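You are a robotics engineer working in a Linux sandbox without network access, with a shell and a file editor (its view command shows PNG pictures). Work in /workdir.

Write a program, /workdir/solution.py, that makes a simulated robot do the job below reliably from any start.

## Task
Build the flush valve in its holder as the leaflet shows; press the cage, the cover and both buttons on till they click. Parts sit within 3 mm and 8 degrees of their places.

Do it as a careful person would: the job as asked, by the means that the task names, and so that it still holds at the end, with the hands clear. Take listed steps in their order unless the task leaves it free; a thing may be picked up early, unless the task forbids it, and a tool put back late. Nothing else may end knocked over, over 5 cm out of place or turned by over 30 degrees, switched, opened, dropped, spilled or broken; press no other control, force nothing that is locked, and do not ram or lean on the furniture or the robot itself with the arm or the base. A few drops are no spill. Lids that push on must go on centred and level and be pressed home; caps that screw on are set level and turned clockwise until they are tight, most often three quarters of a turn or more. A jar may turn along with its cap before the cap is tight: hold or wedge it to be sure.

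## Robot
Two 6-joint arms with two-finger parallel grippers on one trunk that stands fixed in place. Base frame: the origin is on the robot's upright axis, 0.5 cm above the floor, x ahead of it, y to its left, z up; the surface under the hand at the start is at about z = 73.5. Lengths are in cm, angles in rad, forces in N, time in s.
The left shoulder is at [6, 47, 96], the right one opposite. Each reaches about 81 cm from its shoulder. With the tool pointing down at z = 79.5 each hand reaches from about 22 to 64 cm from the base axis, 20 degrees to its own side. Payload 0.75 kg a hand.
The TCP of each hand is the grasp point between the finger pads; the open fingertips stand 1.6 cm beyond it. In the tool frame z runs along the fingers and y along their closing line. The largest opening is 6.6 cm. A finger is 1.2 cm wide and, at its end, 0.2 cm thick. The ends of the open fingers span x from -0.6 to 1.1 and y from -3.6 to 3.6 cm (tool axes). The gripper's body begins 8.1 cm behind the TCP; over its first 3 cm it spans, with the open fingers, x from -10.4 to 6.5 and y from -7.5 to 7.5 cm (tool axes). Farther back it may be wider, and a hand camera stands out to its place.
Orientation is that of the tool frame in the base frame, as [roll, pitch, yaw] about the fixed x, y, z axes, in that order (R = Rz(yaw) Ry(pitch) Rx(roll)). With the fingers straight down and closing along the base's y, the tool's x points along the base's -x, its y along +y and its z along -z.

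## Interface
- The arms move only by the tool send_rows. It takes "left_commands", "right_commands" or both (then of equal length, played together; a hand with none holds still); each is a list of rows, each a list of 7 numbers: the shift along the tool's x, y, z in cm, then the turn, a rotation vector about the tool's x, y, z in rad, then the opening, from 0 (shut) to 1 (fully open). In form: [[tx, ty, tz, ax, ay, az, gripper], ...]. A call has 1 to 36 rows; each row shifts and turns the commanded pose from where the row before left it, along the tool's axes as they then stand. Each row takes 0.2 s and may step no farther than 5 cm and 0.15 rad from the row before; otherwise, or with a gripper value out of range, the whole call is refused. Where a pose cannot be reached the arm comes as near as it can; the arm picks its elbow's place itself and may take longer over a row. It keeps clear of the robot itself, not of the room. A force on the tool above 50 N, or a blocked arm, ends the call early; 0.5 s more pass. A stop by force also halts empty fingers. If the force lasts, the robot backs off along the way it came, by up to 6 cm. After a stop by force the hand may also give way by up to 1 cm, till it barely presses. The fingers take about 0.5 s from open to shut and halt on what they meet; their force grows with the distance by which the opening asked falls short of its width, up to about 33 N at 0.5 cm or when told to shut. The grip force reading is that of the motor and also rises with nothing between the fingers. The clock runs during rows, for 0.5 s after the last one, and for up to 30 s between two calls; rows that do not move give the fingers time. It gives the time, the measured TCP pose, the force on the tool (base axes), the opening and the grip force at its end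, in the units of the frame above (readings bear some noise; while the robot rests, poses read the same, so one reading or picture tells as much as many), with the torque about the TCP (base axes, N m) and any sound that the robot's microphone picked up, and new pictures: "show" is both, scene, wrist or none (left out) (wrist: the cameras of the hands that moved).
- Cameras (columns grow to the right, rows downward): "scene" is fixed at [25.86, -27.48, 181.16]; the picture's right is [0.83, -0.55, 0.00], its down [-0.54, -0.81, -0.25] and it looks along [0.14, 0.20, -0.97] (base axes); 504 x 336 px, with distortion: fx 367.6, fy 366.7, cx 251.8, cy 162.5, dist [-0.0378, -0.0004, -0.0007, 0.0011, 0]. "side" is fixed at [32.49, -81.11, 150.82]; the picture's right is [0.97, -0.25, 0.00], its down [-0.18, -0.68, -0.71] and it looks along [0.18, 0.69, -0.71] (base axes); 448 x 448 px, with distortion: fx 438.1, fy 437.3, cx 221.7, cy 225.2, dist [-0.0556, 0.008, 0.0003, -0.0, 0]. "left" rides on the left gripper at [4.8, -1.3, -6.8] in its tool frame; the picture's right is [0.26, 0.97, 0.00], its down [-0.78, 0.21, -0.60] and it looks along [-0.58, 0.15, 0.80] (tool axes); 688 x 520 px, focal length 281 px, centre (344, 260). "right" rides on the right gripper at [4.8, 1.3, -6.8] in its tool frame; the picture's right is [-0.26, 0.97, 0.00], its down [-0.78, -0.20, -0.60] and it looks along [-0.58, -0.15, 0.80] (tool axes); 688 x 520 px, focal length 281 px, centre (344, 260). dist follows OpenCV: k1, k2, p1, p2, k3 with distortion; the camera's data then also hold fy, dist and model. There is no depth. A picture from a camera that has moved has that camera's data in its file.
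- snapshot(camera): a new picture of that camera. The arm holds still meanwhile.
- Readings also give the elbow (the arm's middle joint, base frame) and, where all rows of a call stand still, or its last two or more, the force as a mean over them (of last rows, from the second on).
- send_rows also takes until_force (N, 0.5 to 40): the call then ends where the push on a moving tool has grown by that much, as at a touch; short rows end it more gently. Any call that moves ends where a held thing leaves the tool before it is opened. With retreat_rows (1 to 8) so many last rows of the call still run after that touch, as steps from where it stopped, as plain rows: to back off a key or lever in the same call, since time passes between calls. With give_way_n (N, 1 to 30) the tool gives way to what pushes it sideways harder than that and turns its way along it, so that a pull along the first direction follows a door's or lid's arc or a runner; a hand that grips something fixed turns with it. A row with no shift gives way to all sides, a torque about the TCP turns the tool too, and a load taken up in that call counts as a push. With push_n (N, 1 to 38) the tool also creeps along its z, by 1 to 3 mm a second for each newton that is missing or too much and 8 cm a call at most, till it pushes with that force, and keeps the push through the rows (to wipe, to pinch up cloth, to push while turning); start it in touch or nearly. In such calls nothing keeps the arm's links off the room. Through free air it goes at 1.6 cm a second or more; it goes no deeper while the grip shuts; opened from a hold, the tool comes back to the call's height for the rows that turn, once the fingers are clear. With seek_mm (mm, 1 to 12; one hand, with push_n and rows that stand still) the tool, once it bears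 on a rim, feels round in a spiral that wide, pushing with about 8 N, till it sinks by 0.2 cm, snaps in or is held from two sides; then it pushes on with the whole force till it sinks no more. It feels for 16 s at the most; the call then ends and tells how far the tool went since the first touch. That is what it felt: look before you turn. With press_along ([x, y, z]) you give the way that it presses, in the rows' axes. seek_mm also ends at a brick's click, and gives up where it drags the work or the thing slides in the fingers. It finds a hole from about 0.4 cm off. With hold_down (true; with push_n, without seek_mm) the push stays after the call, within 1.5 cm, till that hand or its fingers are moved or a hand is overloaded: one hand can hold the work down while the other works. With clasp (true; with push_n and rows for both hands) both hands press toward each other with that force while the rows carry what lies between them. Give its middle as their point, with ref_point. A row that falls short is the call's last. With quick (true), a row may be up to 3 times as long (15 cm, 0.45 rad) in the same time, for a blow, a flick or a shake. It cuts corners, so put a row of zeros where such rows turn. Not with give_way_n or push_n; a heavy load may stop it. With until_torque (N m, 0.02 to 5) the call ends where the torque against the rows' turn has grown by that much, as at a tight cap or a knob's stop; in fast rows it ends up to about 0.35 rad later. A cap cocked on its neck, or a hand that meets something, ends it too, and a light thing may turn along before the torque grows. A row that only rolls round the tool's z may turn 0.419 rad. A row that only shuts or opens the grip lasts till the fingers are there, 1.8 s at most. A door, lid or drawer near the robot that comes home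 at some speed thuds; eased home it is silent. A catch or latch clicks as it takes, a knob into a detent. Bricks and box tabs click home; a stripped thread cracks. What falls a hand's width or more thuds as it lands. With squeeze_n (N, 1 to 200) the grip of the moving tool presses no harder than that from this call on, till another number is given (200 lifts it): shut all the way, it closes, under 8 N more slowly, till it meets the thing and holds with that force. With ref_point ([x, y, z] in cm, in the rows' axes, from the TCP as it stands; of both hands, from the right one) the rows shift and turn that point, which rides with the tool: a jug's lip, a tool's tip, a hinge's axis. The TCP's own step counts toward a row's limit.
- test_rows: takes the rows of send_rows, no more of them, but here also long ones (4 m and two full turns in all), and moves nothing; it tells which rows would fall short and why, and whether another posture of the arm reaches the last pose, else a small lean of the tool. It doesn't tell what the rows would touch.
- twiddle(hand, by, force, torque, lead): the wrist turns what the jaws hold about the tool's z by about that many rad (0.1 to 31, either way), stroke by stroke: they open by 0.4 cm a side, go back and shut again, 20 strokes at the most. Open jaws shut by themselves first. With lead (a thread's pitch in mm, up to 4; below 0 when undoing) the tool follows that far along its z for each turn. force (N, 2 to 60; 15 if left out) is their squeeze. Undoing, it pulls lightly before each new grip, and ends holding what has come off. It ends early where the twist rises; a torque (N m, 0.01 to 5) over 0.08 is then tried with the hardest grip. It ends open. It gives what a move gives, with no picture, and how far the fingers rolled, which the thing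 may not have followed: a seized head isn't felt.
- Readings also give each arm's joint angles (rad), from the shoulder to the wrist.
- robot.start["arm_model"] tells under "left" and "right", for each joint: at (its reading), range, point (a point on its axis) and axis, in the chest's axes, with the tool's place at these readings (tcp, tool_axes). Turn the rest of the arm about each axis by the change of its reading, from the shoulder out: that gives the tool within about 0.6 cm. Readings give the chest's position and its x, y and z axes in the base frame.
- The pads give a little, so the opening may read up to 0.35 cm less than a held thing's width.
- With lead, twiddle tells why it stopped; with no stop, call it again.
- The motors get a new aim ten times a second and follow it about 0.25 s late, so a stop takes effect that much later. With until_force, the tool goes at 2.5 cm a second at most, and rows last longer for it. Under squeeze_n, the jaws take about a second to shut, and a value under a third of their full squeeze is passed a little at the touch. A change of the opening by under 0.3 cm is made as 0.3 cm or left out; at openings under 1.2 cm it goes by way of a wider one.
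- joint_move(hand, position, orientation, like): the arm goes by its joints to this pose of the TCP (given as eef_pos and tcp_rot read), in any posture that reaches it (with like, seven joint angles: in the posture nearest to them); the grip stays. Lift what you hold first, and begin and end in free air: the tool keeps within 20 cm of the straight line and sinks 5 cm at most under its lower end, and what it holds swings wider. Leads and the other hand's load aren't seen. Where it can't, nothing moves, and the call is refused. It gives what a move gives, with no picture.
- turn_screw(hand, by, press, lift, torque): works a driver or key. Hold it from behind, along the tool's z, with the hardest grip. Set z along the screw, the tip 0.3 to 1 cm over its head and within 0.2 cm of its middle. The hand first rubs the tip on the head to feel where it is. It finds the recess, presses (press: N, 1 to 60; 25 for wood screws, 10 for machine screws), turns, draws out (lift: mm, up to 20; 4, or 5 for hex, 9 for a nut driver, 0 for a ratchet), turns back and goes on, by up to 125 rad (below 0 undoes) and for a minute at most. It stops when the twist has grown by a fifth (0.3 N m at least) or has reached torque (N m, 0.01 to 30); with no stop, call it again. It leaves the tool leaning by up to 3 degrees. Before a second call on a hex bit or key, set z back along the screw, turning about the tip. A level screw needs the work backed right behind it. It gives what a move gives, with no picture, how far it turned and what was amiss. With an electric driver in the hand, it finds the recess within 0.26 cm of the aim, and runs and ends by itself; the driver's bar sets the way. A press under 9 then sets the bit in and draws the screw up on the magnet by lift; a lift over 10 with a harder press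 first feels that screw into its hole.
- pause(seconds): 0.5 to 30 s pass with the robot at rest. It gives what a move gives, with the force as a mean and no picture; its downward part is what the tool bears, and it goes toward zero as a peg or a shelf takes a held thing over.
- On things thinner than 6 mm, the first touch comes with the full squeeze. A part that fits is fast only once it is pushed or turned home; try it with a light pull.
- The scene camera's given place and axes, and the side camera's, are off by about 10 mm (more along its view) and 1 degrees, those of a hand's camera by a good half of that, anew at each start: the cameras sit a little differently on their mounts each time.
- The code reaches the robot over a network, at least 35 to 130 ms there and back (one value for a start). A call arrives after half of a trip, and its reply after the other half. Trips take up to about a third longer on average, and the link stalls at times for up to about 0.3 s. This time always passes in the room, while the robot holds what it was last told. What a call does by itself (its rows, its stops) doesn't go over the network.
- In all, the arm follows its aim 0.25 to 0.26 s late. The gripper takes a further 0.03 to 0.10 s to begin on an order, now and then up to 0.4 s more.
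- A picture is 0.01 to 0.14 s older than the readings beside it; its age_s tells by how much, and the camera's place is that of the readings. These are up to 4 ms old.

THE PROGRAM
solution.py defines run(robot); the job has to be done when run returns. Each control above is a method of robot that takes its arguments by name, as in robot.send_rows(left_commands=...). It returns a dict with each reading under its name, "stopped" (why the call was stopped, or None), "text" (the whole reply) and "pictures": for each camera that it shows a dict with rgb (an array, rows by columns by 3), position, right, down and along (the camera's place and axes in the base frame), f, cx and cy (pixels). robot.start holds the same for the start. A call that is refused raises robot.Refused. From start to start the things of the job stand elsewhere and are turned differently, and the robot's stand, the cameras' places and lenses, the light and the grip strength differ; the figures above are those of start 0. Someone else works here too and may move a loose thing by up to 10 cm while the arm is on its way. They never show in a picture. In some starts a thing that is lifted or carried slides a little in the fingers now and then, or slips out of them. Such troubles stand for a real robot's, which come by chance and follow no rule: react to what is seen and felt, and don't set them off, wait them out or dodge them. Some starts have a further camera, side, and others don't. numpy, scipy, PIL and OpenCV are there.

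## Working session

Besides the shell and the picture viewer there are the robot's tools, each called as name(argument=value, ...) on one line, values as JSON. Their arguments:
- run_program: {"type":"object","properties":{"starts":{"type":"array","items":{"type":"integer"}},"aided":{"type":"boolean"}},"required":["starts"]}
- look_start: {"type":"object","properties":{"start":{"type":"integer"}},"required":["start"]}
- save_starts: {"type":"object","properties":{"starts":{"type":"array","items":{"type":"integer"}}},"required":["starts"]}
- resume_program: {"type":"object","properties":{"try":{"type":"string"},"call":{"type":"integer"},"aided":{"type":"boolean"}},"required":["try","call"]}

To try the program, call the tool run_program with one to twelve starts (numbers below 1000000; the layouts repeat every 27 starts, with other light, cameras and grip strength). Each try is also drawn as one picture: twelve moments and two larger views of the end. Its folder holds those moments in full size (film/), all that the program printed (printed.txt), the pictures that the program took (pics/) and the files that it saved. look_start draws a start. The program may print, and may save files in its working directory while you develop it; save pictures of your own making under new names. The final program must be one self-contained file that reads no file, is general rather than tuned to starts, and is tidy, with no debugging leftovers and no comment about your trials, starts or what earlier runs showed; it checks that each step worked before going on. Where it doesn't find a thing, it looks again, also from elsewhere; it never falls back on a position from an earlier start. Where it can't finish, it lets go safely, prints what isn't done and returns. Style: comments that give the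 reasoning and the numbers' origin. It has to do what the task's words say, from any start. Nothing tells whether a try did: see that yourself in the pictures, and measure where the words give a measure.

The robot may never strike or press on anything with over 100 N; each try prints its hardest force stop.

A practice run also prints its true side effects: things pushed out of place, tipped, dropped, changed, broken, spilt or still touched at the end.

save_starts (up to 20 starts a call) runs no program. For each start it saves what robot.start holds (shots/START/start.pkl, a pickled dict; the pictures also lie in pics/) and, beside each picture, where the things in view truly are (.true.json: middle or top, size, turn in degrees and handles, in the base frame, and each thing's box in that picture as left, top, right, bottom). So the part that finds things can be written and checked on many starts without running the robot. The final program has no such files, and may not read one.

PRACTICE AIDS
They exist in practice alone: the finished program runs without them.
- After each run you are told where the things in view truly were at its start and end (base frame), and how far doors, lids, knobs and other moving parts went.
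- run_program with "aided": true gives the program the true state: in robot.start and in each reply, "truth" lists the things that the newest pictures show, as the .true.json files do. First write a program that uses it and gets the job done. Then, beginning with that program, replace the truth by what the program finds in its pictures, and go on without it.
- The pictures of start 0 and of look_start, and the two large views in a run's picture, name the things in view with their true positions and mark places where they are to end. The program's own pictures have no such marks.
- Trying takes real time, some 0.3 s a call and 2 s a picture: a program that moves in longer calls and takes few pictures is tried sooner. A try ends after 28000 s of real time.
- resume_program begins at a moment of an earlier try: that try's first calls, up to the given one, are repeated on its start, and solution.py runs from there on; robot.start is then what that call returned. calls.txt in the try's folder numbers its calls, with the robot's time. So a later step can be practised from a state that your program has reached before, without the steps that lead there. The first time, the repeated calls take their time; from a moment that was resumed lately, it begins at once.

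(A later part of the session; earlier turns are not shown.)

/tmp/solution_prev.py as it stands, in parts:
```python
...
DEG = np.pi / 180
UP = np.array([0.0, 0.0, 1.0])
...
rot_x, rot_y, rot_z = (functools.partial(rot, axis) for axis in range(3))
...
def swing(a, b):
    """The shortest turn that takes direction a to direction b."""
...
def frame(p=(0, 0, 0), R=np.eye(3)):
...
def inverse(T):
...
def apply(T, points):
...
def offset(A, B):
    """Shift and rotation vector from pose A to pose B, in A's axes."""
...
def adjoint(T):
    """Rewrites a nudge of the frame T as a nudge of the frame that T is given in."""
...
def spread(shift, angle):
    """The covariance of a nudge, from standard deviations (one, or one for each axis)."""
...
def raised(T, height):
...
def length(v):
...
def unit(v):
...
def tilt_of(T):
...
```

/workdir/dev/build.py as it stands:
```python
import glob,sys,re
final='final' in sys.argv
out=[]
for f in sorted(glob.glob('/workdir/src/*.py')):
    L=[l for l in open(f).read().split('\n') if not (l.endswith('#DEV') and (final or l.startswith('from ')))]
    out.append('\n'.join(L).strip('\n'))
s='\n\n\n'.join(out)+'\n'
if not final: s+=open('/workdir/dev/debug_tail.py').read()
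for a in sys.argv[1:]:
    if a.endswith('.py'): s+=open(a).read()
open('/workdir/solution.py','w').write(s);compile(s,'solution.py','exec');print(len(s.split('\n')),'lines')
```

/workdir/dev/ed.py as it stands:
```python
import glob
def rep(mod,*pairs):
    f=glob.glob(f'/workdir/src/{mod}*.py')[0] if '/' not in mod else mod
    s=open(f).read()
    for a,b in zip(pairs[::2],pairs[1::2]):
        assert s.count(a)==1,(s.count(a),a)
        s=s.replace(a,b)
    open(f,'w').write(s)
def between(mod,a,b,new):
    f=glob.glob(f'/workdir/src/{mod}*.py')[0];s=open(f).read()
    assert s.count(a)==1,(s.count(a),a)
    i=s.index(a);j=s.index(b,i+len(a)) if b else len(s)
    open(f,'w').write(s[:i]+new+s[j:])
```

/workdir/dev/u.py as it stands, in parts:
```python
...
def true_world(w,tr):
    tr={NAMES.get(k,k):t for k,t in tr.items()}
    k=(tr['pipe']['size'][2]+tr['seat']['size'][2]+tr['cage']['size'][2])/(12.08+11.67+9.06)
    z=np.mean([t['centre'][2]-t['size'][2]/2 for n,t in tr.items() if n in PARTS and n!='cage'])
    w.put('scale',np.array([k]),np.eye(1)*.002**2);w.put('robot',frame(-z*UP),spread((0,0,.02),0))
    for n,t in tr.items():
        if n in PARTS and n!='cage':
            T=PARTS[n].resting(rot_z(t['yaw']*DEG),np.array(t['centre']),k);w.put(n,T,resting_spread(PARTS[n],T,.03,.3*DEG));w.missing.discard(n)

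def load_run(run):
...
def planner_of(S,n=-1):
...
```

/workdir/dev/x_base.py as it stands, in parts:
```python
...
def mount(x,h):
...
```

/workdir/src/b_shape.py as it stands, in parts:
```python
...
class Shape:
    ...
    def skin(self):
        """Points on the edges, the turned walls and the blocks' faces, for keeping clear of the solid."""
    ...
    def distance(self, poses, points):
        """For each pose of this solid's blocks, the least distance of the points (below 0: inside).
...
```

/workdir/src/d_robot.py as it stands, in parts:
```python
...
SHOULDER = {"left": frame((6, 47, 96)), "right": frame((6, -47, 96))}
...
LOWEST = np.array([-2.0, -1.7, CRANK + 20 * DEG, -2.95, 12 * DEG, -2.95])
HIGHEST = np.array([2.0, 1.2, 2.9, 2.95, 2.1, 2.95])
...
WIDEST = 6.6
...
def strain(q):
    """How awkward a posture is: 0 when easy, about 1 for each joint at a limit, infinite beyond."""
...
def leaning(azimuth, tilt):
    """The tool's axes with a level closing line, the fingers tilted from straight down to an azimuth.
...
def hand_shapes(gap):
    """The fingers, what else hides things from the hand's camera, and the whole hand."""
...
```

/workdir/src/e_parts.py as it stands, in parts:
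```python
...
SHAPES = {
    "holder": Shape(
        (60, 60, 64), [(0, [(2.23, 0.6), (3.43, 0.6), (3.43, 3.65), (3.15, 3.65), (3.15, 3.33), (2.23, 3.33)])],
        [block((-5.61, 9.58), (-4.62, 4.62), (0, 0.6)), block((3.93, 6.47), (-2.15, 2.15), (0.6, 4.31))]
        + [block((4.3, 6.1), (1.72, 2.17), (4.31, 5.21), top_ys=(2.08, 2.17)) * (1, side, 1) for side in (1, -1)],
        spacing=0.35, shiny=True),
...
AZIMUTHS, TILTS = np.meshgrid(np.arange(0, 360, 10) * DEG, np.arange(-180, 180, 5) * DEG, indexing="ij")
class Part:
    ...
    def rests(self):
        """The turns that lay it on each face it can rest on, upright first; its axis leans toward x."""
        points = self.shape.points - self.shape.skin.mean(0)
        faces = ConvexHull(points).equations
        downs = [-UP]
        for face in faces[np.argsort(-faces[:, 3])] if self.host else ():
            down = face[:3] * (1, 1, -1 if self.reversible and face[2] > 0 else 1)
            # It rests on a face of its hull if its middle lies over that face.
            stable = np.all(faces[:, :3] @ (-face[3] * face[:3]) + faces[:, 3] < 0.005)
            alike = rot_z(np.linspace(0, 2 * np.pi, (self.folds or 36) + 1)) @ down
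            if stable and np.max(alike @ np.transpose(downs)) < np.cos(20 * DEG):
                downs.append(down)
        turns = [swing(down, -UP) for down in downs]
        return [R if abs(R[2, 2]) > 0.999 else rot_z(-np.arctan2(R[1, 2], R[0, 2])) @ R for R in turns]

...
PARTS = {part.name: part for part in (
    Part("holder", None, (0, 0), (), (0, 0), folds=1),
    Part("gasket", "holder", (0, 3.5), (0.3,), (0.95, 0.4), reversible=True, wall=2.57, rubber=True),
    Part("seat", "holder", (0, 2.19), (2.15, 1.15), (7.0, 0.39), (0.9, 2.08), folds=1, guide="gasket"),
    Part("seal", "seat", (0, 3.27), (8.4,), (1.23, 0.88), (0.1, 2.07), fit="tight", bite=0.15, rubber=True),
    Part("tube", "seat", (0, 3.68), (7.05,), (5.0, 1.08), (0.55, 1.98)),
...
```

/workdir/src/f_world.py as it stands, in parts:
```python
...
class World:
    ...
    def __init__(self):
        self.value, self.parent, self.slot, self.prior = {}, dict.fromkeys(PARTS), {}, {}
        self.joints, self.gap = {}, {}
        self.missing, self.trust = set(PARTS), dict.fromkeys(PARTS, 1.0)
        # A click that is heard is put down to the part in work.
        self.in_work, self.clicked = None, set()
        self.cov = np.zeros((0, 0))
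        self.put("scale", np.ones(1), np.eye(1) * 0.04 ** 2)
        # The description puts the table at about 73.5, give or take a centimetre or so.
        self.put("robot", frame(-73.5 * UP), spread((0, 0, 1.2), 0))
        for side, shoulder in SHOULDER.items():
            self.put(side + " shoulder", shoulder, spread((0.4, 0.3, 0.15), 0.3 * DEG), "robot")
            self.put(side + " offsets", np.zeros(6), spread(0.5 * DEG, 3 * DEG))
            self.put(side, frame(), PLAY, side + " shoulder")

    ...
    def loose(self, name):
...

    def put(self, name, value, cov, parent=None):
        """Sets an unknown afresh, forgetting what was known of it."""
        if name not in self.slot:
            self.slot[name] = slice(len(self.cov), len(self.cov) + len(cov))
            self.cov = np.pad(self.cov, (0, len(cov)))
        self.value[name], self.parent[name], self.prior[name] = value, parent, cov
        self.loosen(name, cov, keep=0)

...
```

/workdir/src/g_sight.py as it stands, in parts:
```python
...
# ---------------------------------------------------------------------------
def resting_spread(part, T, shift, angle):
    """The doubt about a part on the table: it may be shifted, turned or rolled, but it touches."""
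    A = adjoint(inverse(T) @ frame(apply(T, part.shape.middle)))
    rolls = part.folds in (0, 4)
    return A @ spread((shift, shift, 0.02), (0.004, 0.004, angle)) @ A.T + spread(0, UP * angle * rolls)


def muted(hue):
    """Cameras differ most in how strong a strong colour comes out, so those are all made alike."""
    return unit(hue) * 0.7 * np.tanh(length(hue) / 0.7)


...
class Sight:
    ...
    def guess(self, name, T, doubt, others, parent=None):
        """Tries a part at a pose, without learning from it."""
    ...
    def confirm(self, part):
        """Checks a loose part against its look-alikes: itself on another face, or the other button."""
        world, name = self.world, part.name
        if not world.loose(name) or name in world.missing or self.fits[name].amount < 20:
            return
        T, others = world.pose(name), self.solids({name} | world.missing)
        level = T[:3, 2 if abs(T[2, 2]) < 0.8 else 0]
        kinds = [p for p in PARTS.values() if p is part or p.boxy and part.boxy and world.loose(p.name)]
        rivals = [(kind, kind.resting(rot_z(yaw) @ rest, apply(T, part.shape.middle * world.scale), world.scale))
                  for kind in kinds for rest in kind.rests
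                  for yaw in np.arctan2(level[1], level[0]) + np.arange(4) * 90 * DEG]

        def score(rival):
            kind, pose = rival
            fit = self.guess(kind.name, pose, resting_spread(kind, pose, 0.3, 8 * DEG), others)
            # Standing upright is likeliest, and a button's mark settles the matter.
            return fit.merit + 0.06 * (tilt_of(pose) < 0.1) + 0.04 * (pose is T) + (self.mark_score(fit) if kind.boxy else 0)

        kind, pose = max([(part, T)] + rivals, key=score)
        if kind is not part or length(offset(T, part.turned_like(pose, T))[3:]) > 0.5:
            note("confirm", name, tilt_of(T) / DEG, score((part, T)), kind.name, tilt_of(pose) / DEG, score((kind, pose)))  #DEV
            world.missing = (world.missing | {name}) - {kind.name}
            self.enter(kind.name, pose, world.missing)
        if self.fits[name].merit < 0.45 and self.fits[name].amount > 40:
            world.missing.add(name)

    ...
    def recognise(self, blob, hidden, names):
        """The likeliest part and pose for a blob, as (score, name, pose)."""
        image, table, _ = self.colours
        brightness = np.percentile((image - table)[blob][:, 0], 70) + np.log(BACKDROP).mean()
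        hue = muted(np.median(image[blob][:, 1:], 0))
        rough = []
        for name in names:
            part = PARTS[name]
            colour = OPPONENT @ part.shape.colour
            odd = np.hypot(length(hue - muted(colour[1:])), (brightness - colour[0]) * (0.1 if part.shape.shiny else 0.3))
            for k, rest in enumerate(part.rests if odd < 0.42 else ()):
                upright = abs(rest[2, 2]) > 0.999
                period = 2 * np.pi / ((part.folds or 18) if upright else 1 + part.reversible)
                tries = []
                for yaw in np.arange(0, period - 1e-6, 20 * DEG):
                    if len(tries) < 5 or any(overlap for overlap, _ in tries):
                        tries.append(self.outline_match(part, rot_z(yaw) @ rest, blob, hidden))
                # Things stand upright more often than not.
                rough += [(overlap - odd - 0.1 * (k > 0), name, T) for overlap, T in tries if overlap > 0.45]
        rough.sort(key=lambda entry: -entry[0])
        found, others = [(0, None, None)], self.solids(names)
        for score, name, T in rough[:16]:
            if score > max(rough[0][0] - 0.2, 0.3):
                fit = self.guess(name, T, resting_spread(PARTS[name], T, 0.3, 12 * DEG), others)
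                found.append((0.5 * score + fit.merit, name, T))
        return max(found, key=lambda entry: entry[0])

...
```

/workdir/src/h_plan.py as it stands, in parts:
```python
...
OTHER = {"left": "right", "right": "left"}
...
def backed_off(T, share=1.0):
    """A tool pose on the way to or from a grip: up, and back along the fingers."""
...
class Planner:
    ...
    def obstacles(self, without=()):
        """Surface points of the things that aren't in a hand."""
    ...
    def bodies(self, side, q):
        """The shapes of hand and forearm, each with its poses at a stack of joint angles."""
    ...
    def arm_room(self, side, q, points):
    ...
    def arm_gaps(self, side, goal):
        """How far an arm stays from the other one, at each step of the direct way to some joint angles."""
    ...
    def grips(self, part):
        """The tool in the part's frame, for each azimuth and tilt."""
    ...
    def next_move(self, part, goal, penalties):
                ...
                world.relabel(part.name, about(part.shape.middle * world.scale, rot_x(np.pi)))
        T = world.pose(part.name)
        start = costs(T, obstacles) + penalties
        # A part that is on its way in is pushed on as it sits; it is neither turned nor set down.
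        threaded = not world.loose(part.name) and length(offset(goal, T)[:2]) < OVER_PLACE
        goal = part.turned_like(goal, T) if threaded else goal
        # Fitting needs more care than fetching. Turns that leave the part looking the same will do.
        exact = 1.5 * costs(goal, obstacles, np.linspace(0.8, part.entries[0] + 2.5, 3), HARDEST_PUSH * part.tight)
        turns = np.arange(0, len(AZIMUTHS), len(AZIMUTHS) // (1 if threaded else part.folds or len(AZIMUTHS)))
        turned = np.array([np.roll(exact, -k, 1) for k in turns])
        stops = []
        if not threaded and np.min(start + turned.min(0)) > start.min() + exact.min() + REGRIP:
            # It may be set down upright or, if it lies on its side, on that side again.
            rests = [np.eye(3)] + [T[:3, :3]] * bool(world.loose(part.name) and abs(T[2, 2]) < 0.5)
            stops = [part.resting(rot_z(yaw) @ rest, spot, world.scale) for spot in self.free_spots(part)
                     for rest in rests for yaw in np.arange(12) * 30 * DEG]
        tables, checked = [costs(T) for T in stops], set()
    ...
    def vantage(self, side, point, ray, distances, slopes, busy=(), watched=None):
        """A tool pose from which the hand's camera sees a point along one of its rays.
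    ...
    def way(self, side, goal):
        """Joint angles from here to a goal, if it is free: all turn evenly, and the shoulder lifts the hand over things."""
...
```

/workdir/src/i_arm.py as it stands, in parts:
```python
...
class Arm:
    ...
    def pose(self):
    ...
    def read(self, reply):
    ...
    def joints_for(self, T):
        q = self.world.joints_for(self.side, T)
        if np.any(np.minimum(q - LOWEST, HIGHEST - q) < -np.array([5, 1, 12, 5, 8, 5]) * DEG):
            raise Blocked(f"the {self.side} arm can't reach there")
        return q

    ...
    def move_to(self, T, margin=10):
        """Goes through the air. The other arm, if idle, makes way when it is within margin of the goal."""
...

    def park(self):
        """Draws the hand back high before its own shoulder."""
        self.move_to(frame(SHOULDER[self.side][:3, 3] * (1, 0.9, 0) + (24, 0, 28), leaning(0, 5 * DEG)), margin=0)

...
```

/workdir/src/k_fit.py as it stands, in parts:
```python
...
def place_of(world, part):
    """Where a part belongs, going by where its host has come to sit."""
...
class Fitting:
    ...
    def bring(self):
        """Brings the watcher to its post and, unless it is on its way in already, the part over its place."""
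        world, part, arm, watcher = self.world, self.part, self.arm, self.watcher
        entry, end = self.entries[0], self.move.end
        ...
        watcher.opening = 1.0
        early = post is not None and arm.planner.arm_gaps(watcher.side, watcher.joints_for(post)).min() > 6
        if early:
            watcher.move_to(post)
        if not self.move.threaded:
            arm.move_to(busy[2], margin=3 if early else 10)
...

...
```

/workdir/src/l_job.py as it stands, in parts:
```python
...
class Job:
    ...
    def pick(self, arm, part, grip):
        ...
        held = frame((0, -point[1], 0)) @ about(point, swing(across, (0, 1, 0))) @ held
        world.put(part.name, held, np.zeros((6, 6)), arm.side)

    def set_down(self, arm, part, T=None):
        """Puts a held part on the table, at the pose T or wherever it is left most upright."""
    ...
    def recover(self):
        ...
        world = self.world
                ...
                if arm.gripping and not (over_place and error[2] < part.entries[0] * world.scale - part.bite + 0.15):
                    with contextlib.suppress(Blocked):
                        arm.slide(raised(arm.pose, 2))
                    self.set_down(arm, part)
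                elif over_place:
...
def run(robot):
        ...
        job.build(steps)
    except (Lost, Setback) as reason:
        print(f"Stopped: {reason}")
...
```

```bash
cd /workdir && cat > /tmp/t.py <<'E'
from u import *
from k_fit import place_of
d,S,C=load_run('021_start111')
pl=planner_of(S,46);world=w=pl.world;part=PARTS['seat'];end=place_of(w,part);entry=2.1;side='right'
busy = [raised(end, h) @ inverse(world.value[part.name]) for h in (entry, 0, entry + 2.5, entry + 6.5)]
point=end[:3, 3] + UP * (0.6 * entry + 0.3 * part.shape.height)
post=pl.vantage('right',point, UP, (16, 19, 22, 26), (30, 40, 20, 10),busy + [backed_off(busy[1])], apply(raised(end, entry), part.shape.skin[::3]))
print(post)
if post is not None:
    q=w.joints_for('right',post);print(q/DEG,pl.arm_gaps('right',q),pl.way('right',q) is None)
bearing = np.arctan2(*(point - world.pose(side + " shoulder")[:3, 3])[1::-1]);mount = world.value[side + " camera"]
hand=hand_shapes(WIDEST)[2]
for t in (10,20,30,40,50,60):
  for dist in (16,22,26,32):
    T=(frame(point, leaning(bearing, t*DEG)) @ frame(-mount[:3, 3] - dist*mount[:3, 2]))[None]
    q=w.joints_for(side,T);print(t,dist,(q[0]/DEG).round(),strain(q),hand.distance(T,pl.obstacles()),T[0,:3,3].round())
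E
dev/py /tmp/t.py
```

```text
None
10 16 [50. 70. 11. -1. 88.  2.] [inf] [4.9] [48.  4. 12.]
10 22 [51. 57. 28. -1. 84.  3.] [inf] [6.88] [45.  1. 16.]
10 26 [52. 45. 45. -1. 78.  4.] [0.18] [6.12] [42. -1. 19.]
10 32 [53. 33. 59. -1. 77.  5.] [0.] [9.18] [39. -3. 23.]
20 16 [50. 58. 39. -1. 63.  2.] [0.48] [3.62] [48.  3. 11.]
20 22 [52. 42. 63. -2. 55.  4.] [0.] [4.89] [44. -0. 14.]
20 26 [52. 33. 73. -2. 52.  5.] [0.] [4.57] [41. -2. 16.]
20 32 [54. 22. 86. -3. 52.  7.] [0.] [7.32] [37. -5. 20.]
30 16 [51. 49. 62. -2. 39.  3.] [0.] [3.14] [47.  3. 10.]
30 22 [52. 36. 81. -3. 32.  5.] [0.04] [2.49] [43. -1. 12.]
30 26 [53. 28. 91. -4. 30.  7.] [0.08] [2.7] [40. -3. 14.]
30 32 [ 55.  17. 104.  -6.  28.  10.] [0.13] [6.24] [36. -7. 16.]
40 16 [51. 45. 75. -4. 18.  5.] [0.56] [1.74] [47.  2.  8.]
40 22 [52. 34. 93. -9. 11. 12.] [inf] [0.96] [42. -1. 10.]
40 26 [ 53.  28. 103. -17.   8.  20.] [inf] [1.86] [39. -4. 11.]
40 32 [ 55.  18. 117. -39.   5.  43.] [inf] [4.83] [35. -8. 12.]
50 16 [ 51.  46.  84. -66.   0.  67.] [inf] [-0.72] [47.  2.  7.]
50 22 [  52.   37.  101. -163.    7.  166.] [inf] [0.58] [42. -2.  7.]
50 26 [  53.   32.  111. -166.   12.  169.] [2.9] [1.71] [39. -4.  8.]
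50 32 [  56.   25.  125. -165.   19.  170.] [inf] [3.65] [35. -8.  8.]
60 16 [  51.   49.   89. -175.   16.  176.] [inf] [-0.87] [47.  2.  5.]
60 22 [  52.   43.  104. -174.   26.  177.] [inf] [-0.22] [42. -1.  5.]
60 26 [  54.   40.  114. -173.   33.  177.] [inf] [1.68] [39. -4.  4.]
60 32 [  56.   37.  127. -171.   42.  177.] [inf] [1.99] [35. -8.  4.]
```

```bash
cd /workdir && cat >> /tmp/t.py <<'E'
print('----');busy=busy+[backed_off(busy[1])]
print(world.joints_for('left',np.array(busy))/DEG, busy[0])
other = np.concatenate([apply(T, shape.skin) for shape, poses in pl.bodies('left', world.joints_for('left', np.array(busy))) for T in poses])
for t in (10,20,30):
  for dist in (22,26,32):
    T=(frame(point, leaning(bearing+np.array([-30,-15,0,15,30])*DEG, t*DEG)) @ frame(-mount[:3, 3] - dist*mount[:3, 2]))
    q=w.joints_for(side,T);print(t,dist,strain(q),pl.arm_room(side,q,other))
E
dev/py /tmp/t.py | sed -n '/----/,$p'
```

```text
----
[[-51.95  50.41  60.46  50.1   60.6  -90.11]
 [-51.95  52.37  60.91  51.25  59.06 -92.3 ]
 [-51.95  48.33  59.43  48.73  62.63 -87.4 ]
 [-51.95  45.63  56.63  46.65  66.36 -82.85]
 [-54.73  44.92  63.51  49.08  64.17 -89.96]] [[-0.68 -0.25  0.69 52.76]
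 [-0.18  0.97  0.18  7.31]
 [-0.71 -0.   -0.7  11.81]
 [ 0.    0.    0.    1.  ]]
10 22 [inf inf inf inf inf] [-3.37 -3.49 -2.65 -2.18 -1.89]
10 26 [ inf 0.91 0.18 0.14 0.49] [-3.49 -3.25 -2.29 -1.6  -0.54]
10 32 [ inf 0.11 0.   0.   0.01] [-2.47 -2.13 -1.97  0.13  1.63]
20 22 [0.7 0.  0.  0.  0. ] [-3.39 -3.46 -2.1  -2.23 -2.23]
20 26 [0.15 0.   0.   0.   0.  ] [-3.09 -3.37 -1.9  -0.68 -0.26]
20 32 [0. 0. 0. 0. 0.] [-2.08 -2.19 -1.12  1.31  3.21]
30 22 [0.   0.   0.04 0.01 0.  ] [-3.27 -2.64 -1.93 -1.96 -1.19]
30 26 [0.   0.   0.08 0.03 0.  ] [-2.   -2.14 -0.94  0.65  1.06]
30 32 [0.   0.   0.13 0.05 0.  ] [-1.8  -1.85  0.57  3.18  5.45]
```

```bash
cd /workdir && cat > /tmp/e.py <<'E'
from ed import *
rep('h_','''        turns = np.arange(0, len(AZIMUTHS)''','''        # A hand that comes from the other arm's side leaves that one little room to watch.
        fingers = (goal @ self.grips(part))[..., :2, 2]
        exact += [np.maximum(fingers @ unit((goal - SHOULDER[OTHER[side]])[:2, 3]), 0) ** 2 for side in sides]
        turns = np.arange(0, len(AZIMUTHS)''')
rep('k_','(16, 19, 22, 26), (30, 40, 20, 10)','(16, 19, 22, 26, 31, 37), (30, 40, 20, 10)',
'''        early = post is not None and arm.planner.arm_gaps(watcher.side, watcher.joints_for(post)).min() > 6
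        if early:
            watcher.move_to(post)
''','''        early = post is not None and arm.planner.arm_gaps(watcher.side, watcher.joints_for(post)).min() > 6
        early = early and watcher.try_move(post)
''',
'''            with contextlib.suppress(Blocked):
                watcher.move_to(post)
''','''            watcher.try_move(post)
''')
rep('i_','''    def park(self):''','''    def try_move(self, T, margin=10):
        """For moves that the job can do without; tells whether the arm went there."""
        try:
            self.move_to(T, margin)
        except Blocked:
            return False
        return True

    def park(self):''')
E
dev/py /tmp/e.py; for r in 110 111 113; do echo $r; grep -E 'SETBACK|plan|DROP|confirm|moved' runs/021_start$r/log.txt | grep -v 'stops 0 costs 0' | cut -c1-100; done
```

```text
110
0 confirm small button 0.04 0.82 big button 0.00 1.24
90 plan seal right tilt 35 stops 0 costs 5.18 5.73
136 plan seal right tilt 80 stops 0 costs 1.62 3.29
187 SETBACK seal the right arm can't reach there
188 SETBACK seal the right arm can't reach there
188 plan seal right tilt 80 stops 0 costs 1.73 3.24
199 SETBACK seal the fingers missed it
211 plan seal right tilt 80 stops 0 costs 1.70 3.22
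225 SETBACK seal the fingers missed it
227 plan seal right tilt 80 stops 0 costs 2.43 3.25
300 plan seal right tilt 80 stops 0 costs 2.16 3.31
436 DROP blue float 109.78 [37.2 17. 9.8]
439 SETBACK blue float dropped on purpose
552 DROP pipe 92.31 [38.4 -21.3 10.3]
555 SETBACK pipe dropped on purpose
559 plan pipe right tilt 85 stops 0 costs 1.40 0.54
648 plan cover right tilt 15 stops 0 costs 1.15 2.63
664 DROP cover 89.19 [31.9 0.6 11. ]
667 SETBACK cover dropped on purpose
798 DROP small button 90.50 [42.3 -25.4 10. ]
801 SETBACK small button dropped on purpose
806 confirm small button 0.16 0.73 small button 90.00 0.74
806 plan small button right tilt 85 stops 1 costs 0.05 6.23
808 confirm small button 90.14 0.61 small button 180.00 0.75
808 moved False [-0.7 0. 0.9 -0. 1.6 -0. ]
808 plan small button right askew 270.00 tilt 140.00 25.23 2.76
810 confirm small button 179.74 0.51 small button 90.00 0.99
810 moved False [0.8 0.1 0.7 -0. -1.6 -0. ]
810 plan small button right tilt 90 stops 1 costs 0.07 6.23
812 confirm small button 90.00 0.71 small button 109.05 0.72
812 moved False [-1.3 0.5 1.1 -2.4 1.7 -0.4]
812 plan small button right askew 270.00 tilt 70.00 6.95 2.76
814 confirm small button 108.87 0.56 small button 90.00 0.62
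814 moved False [0.9 -1. 0.4 -0.2 -0.3 -1.2]
814 plan small button right tilt 90 stops 1 costs 0.02 6.25
832 plan small button left tilt 50 stops 0 costs 1.30 2.94
111
88 plan seal right tilt 45 stops 0 costs 1.71 6.72
133 plan seal left tilt 80 stops 0 costs 1.60 3.48
208 plan seal left tilt 80 stops 0 costs 1.65 3.35
249 SETBACK seal the left arm can't reach there
253 plan seal left tilt 80 stops 0 costs 1.68 3.38
398 DROP blue float 98.29 [41.1 25.1 11. ]
401 SETBACK blue float dropped on purpose
440 plan cage right tilt 50 stops 0 costs 4.37 2.42
546 plan cover right tilt -10 stops 1 costs 0.00 3.87
614 DROP funnel 103.06 [41.7 -27.3 9.6]
617 SETBACK funnel dropped on purpose
669 DROP big button 90.85 [42.2 25.3 9.8]
672 SETBACK big button dropped on purpose
678 confirm big button 0.08 0.69 big button 180.00 0.94
678 moved False [-0.1 0. 1.4 -3.1 -0. -0. ]
678 plan big button left askew 0.00 tilt 140.00 26.10 1.60
696 confirm big button 92.66 0.48 small button 90.00 0.80
696 moved True [0. 0.2 -0.1 -0. 0. -0. ]
698 plan big button left tilt 85 stops 0 costs 11.01 1.61
700 confirm big button 92.88 0.43 small button 0.00 0.83
700 moved True [-0. 0. 0. 0. 0. 0.]
702 plan big button left tilt 85 stops 0 costs 13.00 1.60
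704 confirm big button 93.06 0.48 small button 90.00 0.82
704 moved True [0. 0. 0. 0. 0. -0.]
706 plan big button left tilt 85 stops 0 costs 11.94 1.61
708 confirm big button 93.08 0.51 small button 0.00 0.74
708 moved True [0. 0. 0. 0. 0. -0.]
710 plan big button left tilt 90 stops 0 costs 12.76 1.80
712 confirm big button 93.15 0.66 small button 90.00 0.67
712 moved True [-0. 0. 0. 0. 0. -0.]
714 plan big button left tilt 85 stops 0 costs 14.29 1.61
716 confirm big button 93.21 0.53 small button 0.00 0.74
716 moved True [0. 0. 0. -0. 0. 0.]
716 SETBACK big button it doesn't show clearly
718 plan big button left tilt -70 stops 0 costs 14.31 2.38
772 confirm small button 0.02 0.86 small button 180.00 0.86
772 plan small button right askew 120.00 tilt -130.00 28.27 2.72
774 confirm small button 179.59 0.46 small button 0.00 1.20
774 moved False [0.3 0.2 1.4 3.1 0. 0. ]
774 plan small button right askew 210.00 tilt 45.00 4.69 2.73
806 DROP small button 98.79 [41.9 25.3 8.9]
809 SETBACK small button dropped on purpose
813 confirm small button 0.07 0.73 small button 90.00 0.77
813 plan small button left tilt -40 stops 1 costs 0.47 5.84
815 moved True [0. 0. 0. -0. -0. 0.]
819 confirm small button 0.39 0.60 small button 90.00 1.17
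819 moved False [-0.7 -0. 0.7 2.2 -0. 2.2]
819 plan small button left tilt 50 stops 0 costs 1.39 2.72
113
97 plan seal left tilt 45 stops 0 costs 1.68 4.70
161 DROP tube 81.69 [35.3 7.7 9.2]
164 SETBACK tube dropped on purpose
171 plan tube left tilt -110 stops 1 costs 0.00 3.96
274 DROP blue float 100.96 [43.2 25.4 11. ]
277 SETBACK blue float dropped on purpose
331 DROP cage 128.50 [38.1 12.8 12.2]
334 SETBACK cage dropped on purpose
517 DROP funnel 100.94 [41.6 -27.3 6.8]
520 SETBACK funnel dropped on purpose
521 SETBACK funnel the right arm can't reach there
523 moved True [0. 0. -0. -0. -0. 0.]
560 plan big button right tilt 25 stops 1 costs 1.75 3.70
613 plan small button right tilt 50 stops 1 costs 2.06 4.94
```

```bash
cd /workdir && python3 - <<'E'
import pickle
for r,name,lo,hi in (('111','big button',676,722),('111','small button',768,775),('110','small button',803,820)):
  S,C=pickle.load(open(f'/workdir/runs/021_start{r}/log.pkl','rb'))
  print(r,name,[(s['n'],s['call'],s['truth'][name]['tilt'],s['truth'][name]['foot_top_z'][1]) for s in S if lo<s['call']<hi])
E
W=110 dev/lg 021_start110 186 226 'settle|sink|#' ; python3 dev/sv.py 021_start111 237 238 240 246 big -s300
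```

```text
111 big button [(229, 678, 180, 75.4), (230, 680, 180, 75.4), (231, 684, 180, 75.4), (232, 687, 179, 78.5), (233, 690, 89, 81.0), (234, 696, 88, 76.4), (235, 698, 88, 76.4), (236, 700, 88, 76.4), (237, 702, 88, 76.4), (238, 704, 88, 76.4), (239, 706, 88, 76.4), (240, 708, 88, 76.4), (241, 710, 88, 76.4), (242, 712, 88, 76.4), (243, 714, 88, 76.4), (244, 716, 88, 76.4), (245, 718, 88, 76.4), (246, 720, 88, 76.4)]
111 small button [(266, 770, 0, 75.4), (267, 772, 0, 75.4), (268, 774, 0, 75.4)]
110 small button [(262, 806, 88, 75.1), (263, 808, 88, 75.1), (264, 810, 88, 75.1), (265, 812, 88, 75.1), (266, 814, 88, 75.1), (267, 816, 88, 75.1)]
187 SETBACK seal the right arm can't reach there
188 SETBACK seal the right arm can't reach there
188 plan seal right tilt 80 stops 0 costs 1.73 3.24
188 travel room 0.08 0.09 2.21
197 gap 2.64 expected 1.72 9.20
199 SETBACK seal the fingers missed it
200 travel room 1.23 1.23 5.40
211 plan seal right tilt 80 stops 0 costs 1.70 3.22
223 gap 2.96 expected 1.72 9.80
225 SETBACK seal the fingers missed it
```

View /tmp/a.png

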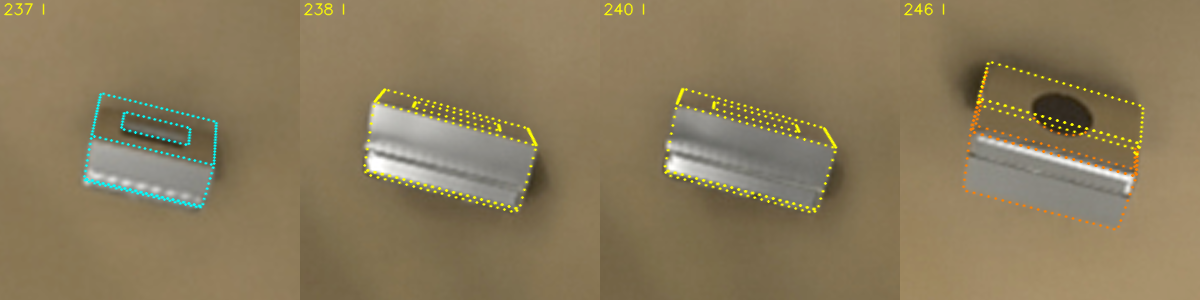

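```bash
cd /workdir && W=110 dev/lg 021_start110 130 330 'settle|sink|#|travel|aim|in hand'| head -40; python3 - <<'E'
import pickle
S,C=pickle.load(open(f'/workdir/runs/021_start110/log.pkl','rb'))
print([(s['n'],s['call'],s['truth']['valve seal']['tilt'],s['truth']['valve seal']['foot_top_z'][0]) for s in S if 180<s['call']<240])
E
```

```text
132 error [1.2 0.5 75.9 3.2 -1.5 0. ] [1.6 0.7 76.4 9.8 -4.4 0.4]
136 placed [8.5 7.9] [1.2 0.1 76.1 9.9 -4.9 0.4]
136 plan seal right tilt 80 stops 0 costs 1.62 3.29
144 gap 1.72 expected 1.72 8.80
148 error [2.4 0.1 76.4 11.5 -3.5 0.4] [1.8 0.4 76.5 12. -3.4 0.4]
160 error [0. -1.1 71.3 1.9 2. -0. ] [0.3 -0.5 73.7 1.1 1.6 -0. ]
177 error [-1.4 -0.4 38.9 2. 1.7 -0. ] [-1.4 -0.4 38.9 1.9 1.5 -0. ]
187 SETBACK seal the right arm can't reach there
188 SETBACK seal the right arm can't reach there
188 plan seal right tilt 80 stops 0 costs 1.73 3.24
197 gap 2.64 expected 1.72 9.20
199 SETBACK seal the fingers missed it
211 plan seal right tilt 80 stops 0 costs 1.70 3.22
223 gap 2.96 expected 1.72 9.80
225 SETBACK seal the fingers missed it
227 plan seal right tilt 80 stops 0 costs 2.43 3.25
238 gap 1.72 expected 1.72 10.20
242 error [-0.5 0.3 38.3 -3.4 5.9 0.2] [-0.5 -0.4 38.5 -3.9 5.9 0.2]
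253 error [0.2 -0.3 34. -5.5 3.4 0.2] [-0.5 -1.3 37.3 -4.9 3. 0.1]
268 error [-0.2 0.2 17.2 -5.3 2.2 0.1] [-0.1 -0.4 16.2 -1.4 -0.1 -0. ]
282 error [0.5 0.5 16.8 -1.2 0.3 0. ] [-0.1 -1.2 17. -1.7 -0. -0. ]
296 error [0.3 0.1 17.1 -1.7 0. 0. ] [0. -0.7 17. -2.3 -0. -0. ]
300 placed [8.7 6.6] [-0.2 0. 16.8 -0.8 -0.5 -0. ]
300 plan seal right tilt 80 stops 0 costs 2.16 3.31
310 gap 1.44 expected 1.72 9.70
314 error [3. 0.3 17.5 -1.2 2.3 0. ] [1.6 -0.1 17.2 -1.1 2.3 0. ]
324 error [1.8 0.6 16.3 -0.2 3. 0. ] [3.2 -0.6 17.2 -1.3 5.7 0.1]
[(82, 191, 7, 82.4), (83, 196, 7, 82.4), (84, 202, 7, 82.4), (85, 205, 7, 82.4), (86, 207, 7, 82.4), (87, 209, 7, 82.4), (88, 211, 7, 82.4), (89, 214, 7, 82.4), (90, 218, 7, 82.4), (91, 227, 6, 82.4), (92, 229, 6, 82.4), (93, 233, 6, 82.4), (94, 239, 6, 82.5)]
```

```bash
cd /workdir && cat dev/slips.py; python3 dev/slips.py '0[12]*' 2>&1 | cut -c1-170 | tail -30; ls -d runs/0[12]* | wc -l
```

```text
import glob,re,sys
n=0
for f in sorted(glob.glob(f'/workdir/runs/{sys.argv[1]}/log.txt')):
    carry=False;o=[]
    for l in open(f):
        w=re.sub(r'[\[\],]',' ',l).split()
        if len(w)<2: continue
        if w[1]=='==': p=w[2]
        if w[1]=='gap': carry=True;g=int(w[0]);n+=1
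        if w[1] in('sink','settle'): carry=False
        if carry and w[1:4]==['in','hand','change']:
            v=list(map(float,w[4:10]))
            if max(map(abs,v[:3]))>2.2 or max(map(abs,v[3:]))>4: o.append(f"{p}+{int(w[0])-g}{v}".replace(', ',' '))
        if carry and 'left the tool' in l and w[1]=='!!': o.append(p+' OUT')
    if o: print(f.split('/')[-2],*o)
print(n,'grips')
016_start31 seal+2[3.7 4.2 -0.3 0.8 -1.3 -0.1]
016_start34 seal+2[3.3 -2.3 0.3 -0.6 1.2 -0.0]
016_start39 seal+5[2.8 -2.4 -1.6 -5.3 -7.5 -0.0]
016_start40 cage+4[0.1 2.9 0.1 2.0 0.0 1.1]
016_start9 gasket+2[3.0 0.3 1.0 2.1 0.1 -1.5] pipe+2[-0.6 0.4 -2.3 0.8 0.6 -0.0]
017_start3 gasket+2[3.1 0.7 1.2 -0.3 -0.8 1.4] cage+2[-2.8 -1.3 -2.9 0.1 1.6 -1.8] cage+5[4.0 6.3 -0.5 4.6 -2.8 2.6] pipe+5[-0.2 -0.4 -3.1 -0.4 0.0 -0.0] small+2[-1.3 -4.
017_start34 tube+2[-0.8 2.4 -1.9 2.4 0.9 -0.0] tube+5[1.2 -2.7 -3.0 -2.4 -1.1 -0.0]
017_start35 tube+1[1.1 -0.2 -7.4 0.6 -1.5 -0.0]
017_start38 gasket+2[2.4 -0.0 0.0 -0.6 -0.5 1.2] pipe+6[-2.9 0.3 -0.2 0.3 2.0 0.0]
017_start39 cage+6[2.6 2.2 0.4 1.5 -2.0 2.3] big+2[0.6 -0.1 -2.3 -0.5 1.0 -0.1]
017_start40 seal OUT funnel+5[-2.4 0.4 0.3 0.6 5.0 -0.2]
017_start55 gasket+2[2.8 0.0 1.0 -0.6 -0.6 1.4]
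017_start56 seal OUT seal OUT seal+2[-0.4 0.4 -0.7 6.8 5.7 0.0]
018_start31 seal OUT seal+5[-0.1 -0.1 -3.0 1.7 -0.1 0.0] seal+1[-0.8 -4.3 -0.0 6.0 -4.4 -0.1]
018_start64 gasket+2[3.3 1.1 0.6 -0.2 -0.6 1.9]
019_start54 seal OUT seal+2[0.4 0.6 -2.3 0.5 0.9 0.0]
019_start58 seal+1[0.6 0.0 1.1 8.4 -1.1 0.0]
020_start84 gasket+2[4.6 0.8 -0.1 -0.4 -0.2 0.8] cage OUT
020_start87 gasket+2[3.1 1.3 0.6 -0.6 -0.2 0.4]
020_start88 gasket+5[-0.5 -0.0 -0.2 -0.3 4.7 -0.1] seat OUT
020_start90 pipe+5[0.4 -2.4 0.1 -1.3 -0.3 0.0] small+2[2.8 -0.1 1.7 0.4 -0.9 -1.7]
020_start91 big+2[0.6 -0.1 -1.1 -0.4 -4.1 -0.2] big OUT big+6[0.1 -0.2 -2.5 -0.4 -0.5 -0.6]
020_start92 seat+5[-2.8 -0.3 -0.2 -0.2 2.3 -0.8] cage+2[15.7 22.3 3.6 13.9 -10.4 3.3] small+2[0.0 10.2 0.8 -0.3 -2.6 0.6]
021_start108 seat+5[1.1 2.7 -0.3 2.2 -0.9 -3.4]
021_start109 tube+2[0.9 -0.9 3.2 -1.7 0.3 0.1] big+1[1.6 0.1 -1.5 0.5 -7.7 -0.4] big+3[0.6 -0.0 0.8 0.1 -4.1 -0.3] big+1[1.4 0.1 -1.9 -0.3 -6.9 -0.5]
021_start110 seal+1[0.7 0.9 -0.1 -6.0 3.3 0.0] seal+1[2.7 -0.5 0.8 -0.5 2.8 0.2] pipe+1[-3.0 0.2 0.7 0.2 2.6 -0.0]
021_start111 seal+3[-0.2 -0.9 2.7 -8.6 0.3 -0.1] pipe+5[1.6 -3.1 -0.5 -1.7 -0.8 -0.0] big+5[0.1 0.0 0.1 0.8 -4.8 -0.2]
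021_start112 seat+2[15.0 1.5 0.4 1.1 -11.9 1.3] tube+2[8.2 2.7 -0.6 1.4 -0.4 -0.1]
021_start113 green+2[-0.2 -0.9 2.6 -0.2 0.4 -0.0]
601 grips
66
```

```bash
cd /workdir && cat > dev/outs.py <<'E'
import glob,pickle,sys,re
for f in sorted(glob.glob(f'/workdir/runs/{sys.argv[1]}/log.txt')):
    L=open(f).read().split('\n')
    if not any('left the tool' in l for l in L): continue
    S,C=pickle.load(open(f[:-3]+'pkl','rb'));C={c[0]:c for c in C}
    for l in L:
        w=l.split()
        if len(w)<2: continue
        if w[1]=='==': p=w[2]
        if w[1]=='gap': g=int(w[0])
        if w[1]=='!!' and 'left the tool' in l:
            n=int(w[0]);c=C[n];h='left' if 'left_commands' in c[2] else 'right'
            print(f.split('/')[-2],p,'+%d'%(n-g),'%.1fs'%(c[3]['time_s']-C[g][3]['time_s']),'from',[round(x) for x in C[g][3][h+'_eef_pos']],'at',[round(x) for x in c[3][h+'_eef_pos']],c[3][h+'_finger_gap'])
E
python3 dev/outs.py '0[12]*'
```

```text
016_start3 seal +96 107.8s from [30, 0, 77] at [36, 13, 77] 0.0
016_start3 seal +48 55.8s from [36, 12, 77] at [53, 9, 88] 0.0
016_start34 seal +15 22.5s from [42, -14, 76] at [48, 2, 91] 0.0
017_start31 seal +86 105.9s from [52, 43, 77] at [45, 43, 108] 0.0
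017_start40 seal +1 2.3s from [35, 22, 76] at [35, 22, 79] 0.0
017_start56 seal +22 37.8s from [58, -6, 76] at [49, -5, 90] 0.0
017_start56 seal +2 3.1s from [49, -5, 89] at [49, -5, 92] 0.0
017_start56 seal +1 2.5s from [48, -5, 89] at [49, -4, 92] 0.0
017_start56 seal +37 50.2s from [50, -4, 89] at [30, -13, 80] 0.0
018_start31 seal +1 2.6s from [52, 43, 77] at [52, 43, 81] 0.0
018_start54 seat +35 36.5s from [32, -10, 82] at [50, -7, 83] 0.0
019_start54 seal +3 4.6s from [49, -8, 91] at [46, -13, 89] 6.55
020_start84 cage +1 2.8s from [62, 0, 77] at [61, 0, 81] 0.0
020_start88 seat +4 9.4s from [47, 26, 82] at [47, 17, 89] 0.0
020_start91 big +3 10.2s from [48, -13, 76] at [38, -10, 86] 0.0
```

```bash
cd /workdir && cat > /tmp/t.py <<'E'
from u import *
for n,p in PARTS.items(): print(n,[round(tilt_of(R)/DEG) for R in p.rests],end='; ')
print()
E
dev/py /tmp/t.py; cat > /tmp/e.py <<'E'
from ed import *
rep('e_','''            # It rests on a face of its hull if its middle lies over that face.
            stable = np.all(faces[:, :3] @ (-face[3] * face[:3]) + faces[:, 3] < 0.005)
''','''            # It rests on a face of its hull if tipping it a little, whichever way, doesn't lower its middle.
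            tipped = rot_z(np.arange(12) * 30 * DEG) @ rot_y(10 * DEG)[2] @ swing(UP, face[:3]).T
            stable = np.all((points @ tipped.T).max(0) > -face[3] - 0.02)
''')
rep('f_','''        self.in_work, self.clicked = None, set()
''','''        self.in_work, self.clicked, self.handled = None, set(), set()
''','''    def put(self, name, value''','''    def footing(self, part, T, shift, angle):
        """The doubt about a part on the table: it may be shifted, turned or rolled, but it touches.

        One that fell near the holder may also lie on its plate, 6 mm higher, or lean on it.
        """
        perched = part.name in self.handled and SHAPES["holder"].distance(
            self.pose("holder")[None], apply(T, part.shape.skin))[0] < 0.5
        lift, lean = (0.4, 10 * DEG) if perched else (0.02, 0.004)
        A = adjoint(inverse(T) @ frame(apply(T, part.shape.middle)))
        rolls = part.folds in (0, 4)
        return A @ spread((shift, shift, lift), (lean, lean, angle)) @ A.T + spread(0, UP * angle * rolls)

    def put(self, name, value''')
between('g_','def resting_spread','def muted','')
import glob
for m in 'gl':
    f=glob.glob(f'/workdir/src/{m}_*.py')[0];s=open(f).read()
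    s=s.replace('fit = self.guess(name, T, resting_spread(','fit = self.guess(name, T, self.world.footing(').replace('resting_spread(','world.footing(');open(f,'w').write(s)
rep('g_','''        kinds = [p for p in PARTS.values() if p is part or p.boxy and part.boxy and world.loose(p.name)]
''','''        # Once a button has been in the hand, it can only be mistaken for the other one where that one lies.
        kinds = [p for p in PARTS.values() if p is part or p.boxy and part.boxy and world.loose(p.name) and (
            name not in world.handled or p.name in world.things and length(offset(T, world.pose(p.name))[:3]) < 2)]
''')
rep('l_','''        world.put(part.name, held, np.zeros((6, 6)), arm.side)
''','''        world.put(part.name, held, np.zeros((6, 6)), arm.side)
        world.handled.add(part.name)
''','    except (Lost, Setback) as reason:','    except Exception as reason:    # The hands must be emptied and drawn back whatever went wrong.')
rep('i_','''        q = self.world.joints_for(self.side, T)
        if np.any(np.minimum(q - LOWEST, HIGHEST - q) < -np.array([5, 1, 12, 5, 8, 5]) * DEG):
''','''        """The joints may go a little beyond the range that plans keep to, and stay as far out as they are."""
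        q, leeway = self.world.joints_for(self.side, T), np.array([5, 1, 12, 5, 8, 5]) * DEG
        if np.any((q < np.minimum(LOWEST - leeway, self.q - DEG)) | (q > np.maximum(HIGHEST + leeway, self.q + DEG))):
''')
E
dev/py /tmp/e.py; dev/py /tmp/t.py; sed -i 's/resting_spread(PARTS\[n\]/w.footing(PARTS[n]/' dev/u.py; grep -l resting_spread dev/*.py src/*.py; python3 dev/build.py; cp -r src bak/src_022
```

```text
holder [0]; gasket [0, 90]; seat [0, 106, 106, 68, 68, 25, 37, 37, 106, 68, 133, 90]; seal [0, 180]; tube [0, 99, 180]; green float [0, 90]; blue float [0, 90]; cage [0, 90, 90, 90, 90, 180]; pipe [0, 90]; cover [0, 180, 90, 90, 90, 90]; funnel [0, 180, 79]; big button [0, 180, 90, 90]; small button [0, 90, 180, 90, 109, 109]; 
holder [0]; gasket [0, 90]; seat [0, 106, 106, 68, 68, 25, 33, 33, 106, 106, 68]; seal [0, 180]; tube [0, 99, 180]; green float [0, 90]; blue float [0, 90]; cage [0, 90, 90, 90, 90, 180]; pipe [0, 90]; cover [0, 180, 90, 90, 90]; funnel [0, 180, 79]; big button [0, 180, 90, 90]; small button [0, 90, 180, 90]; 
dev/tcal.py
dev/tmark.py
2262 lines
```

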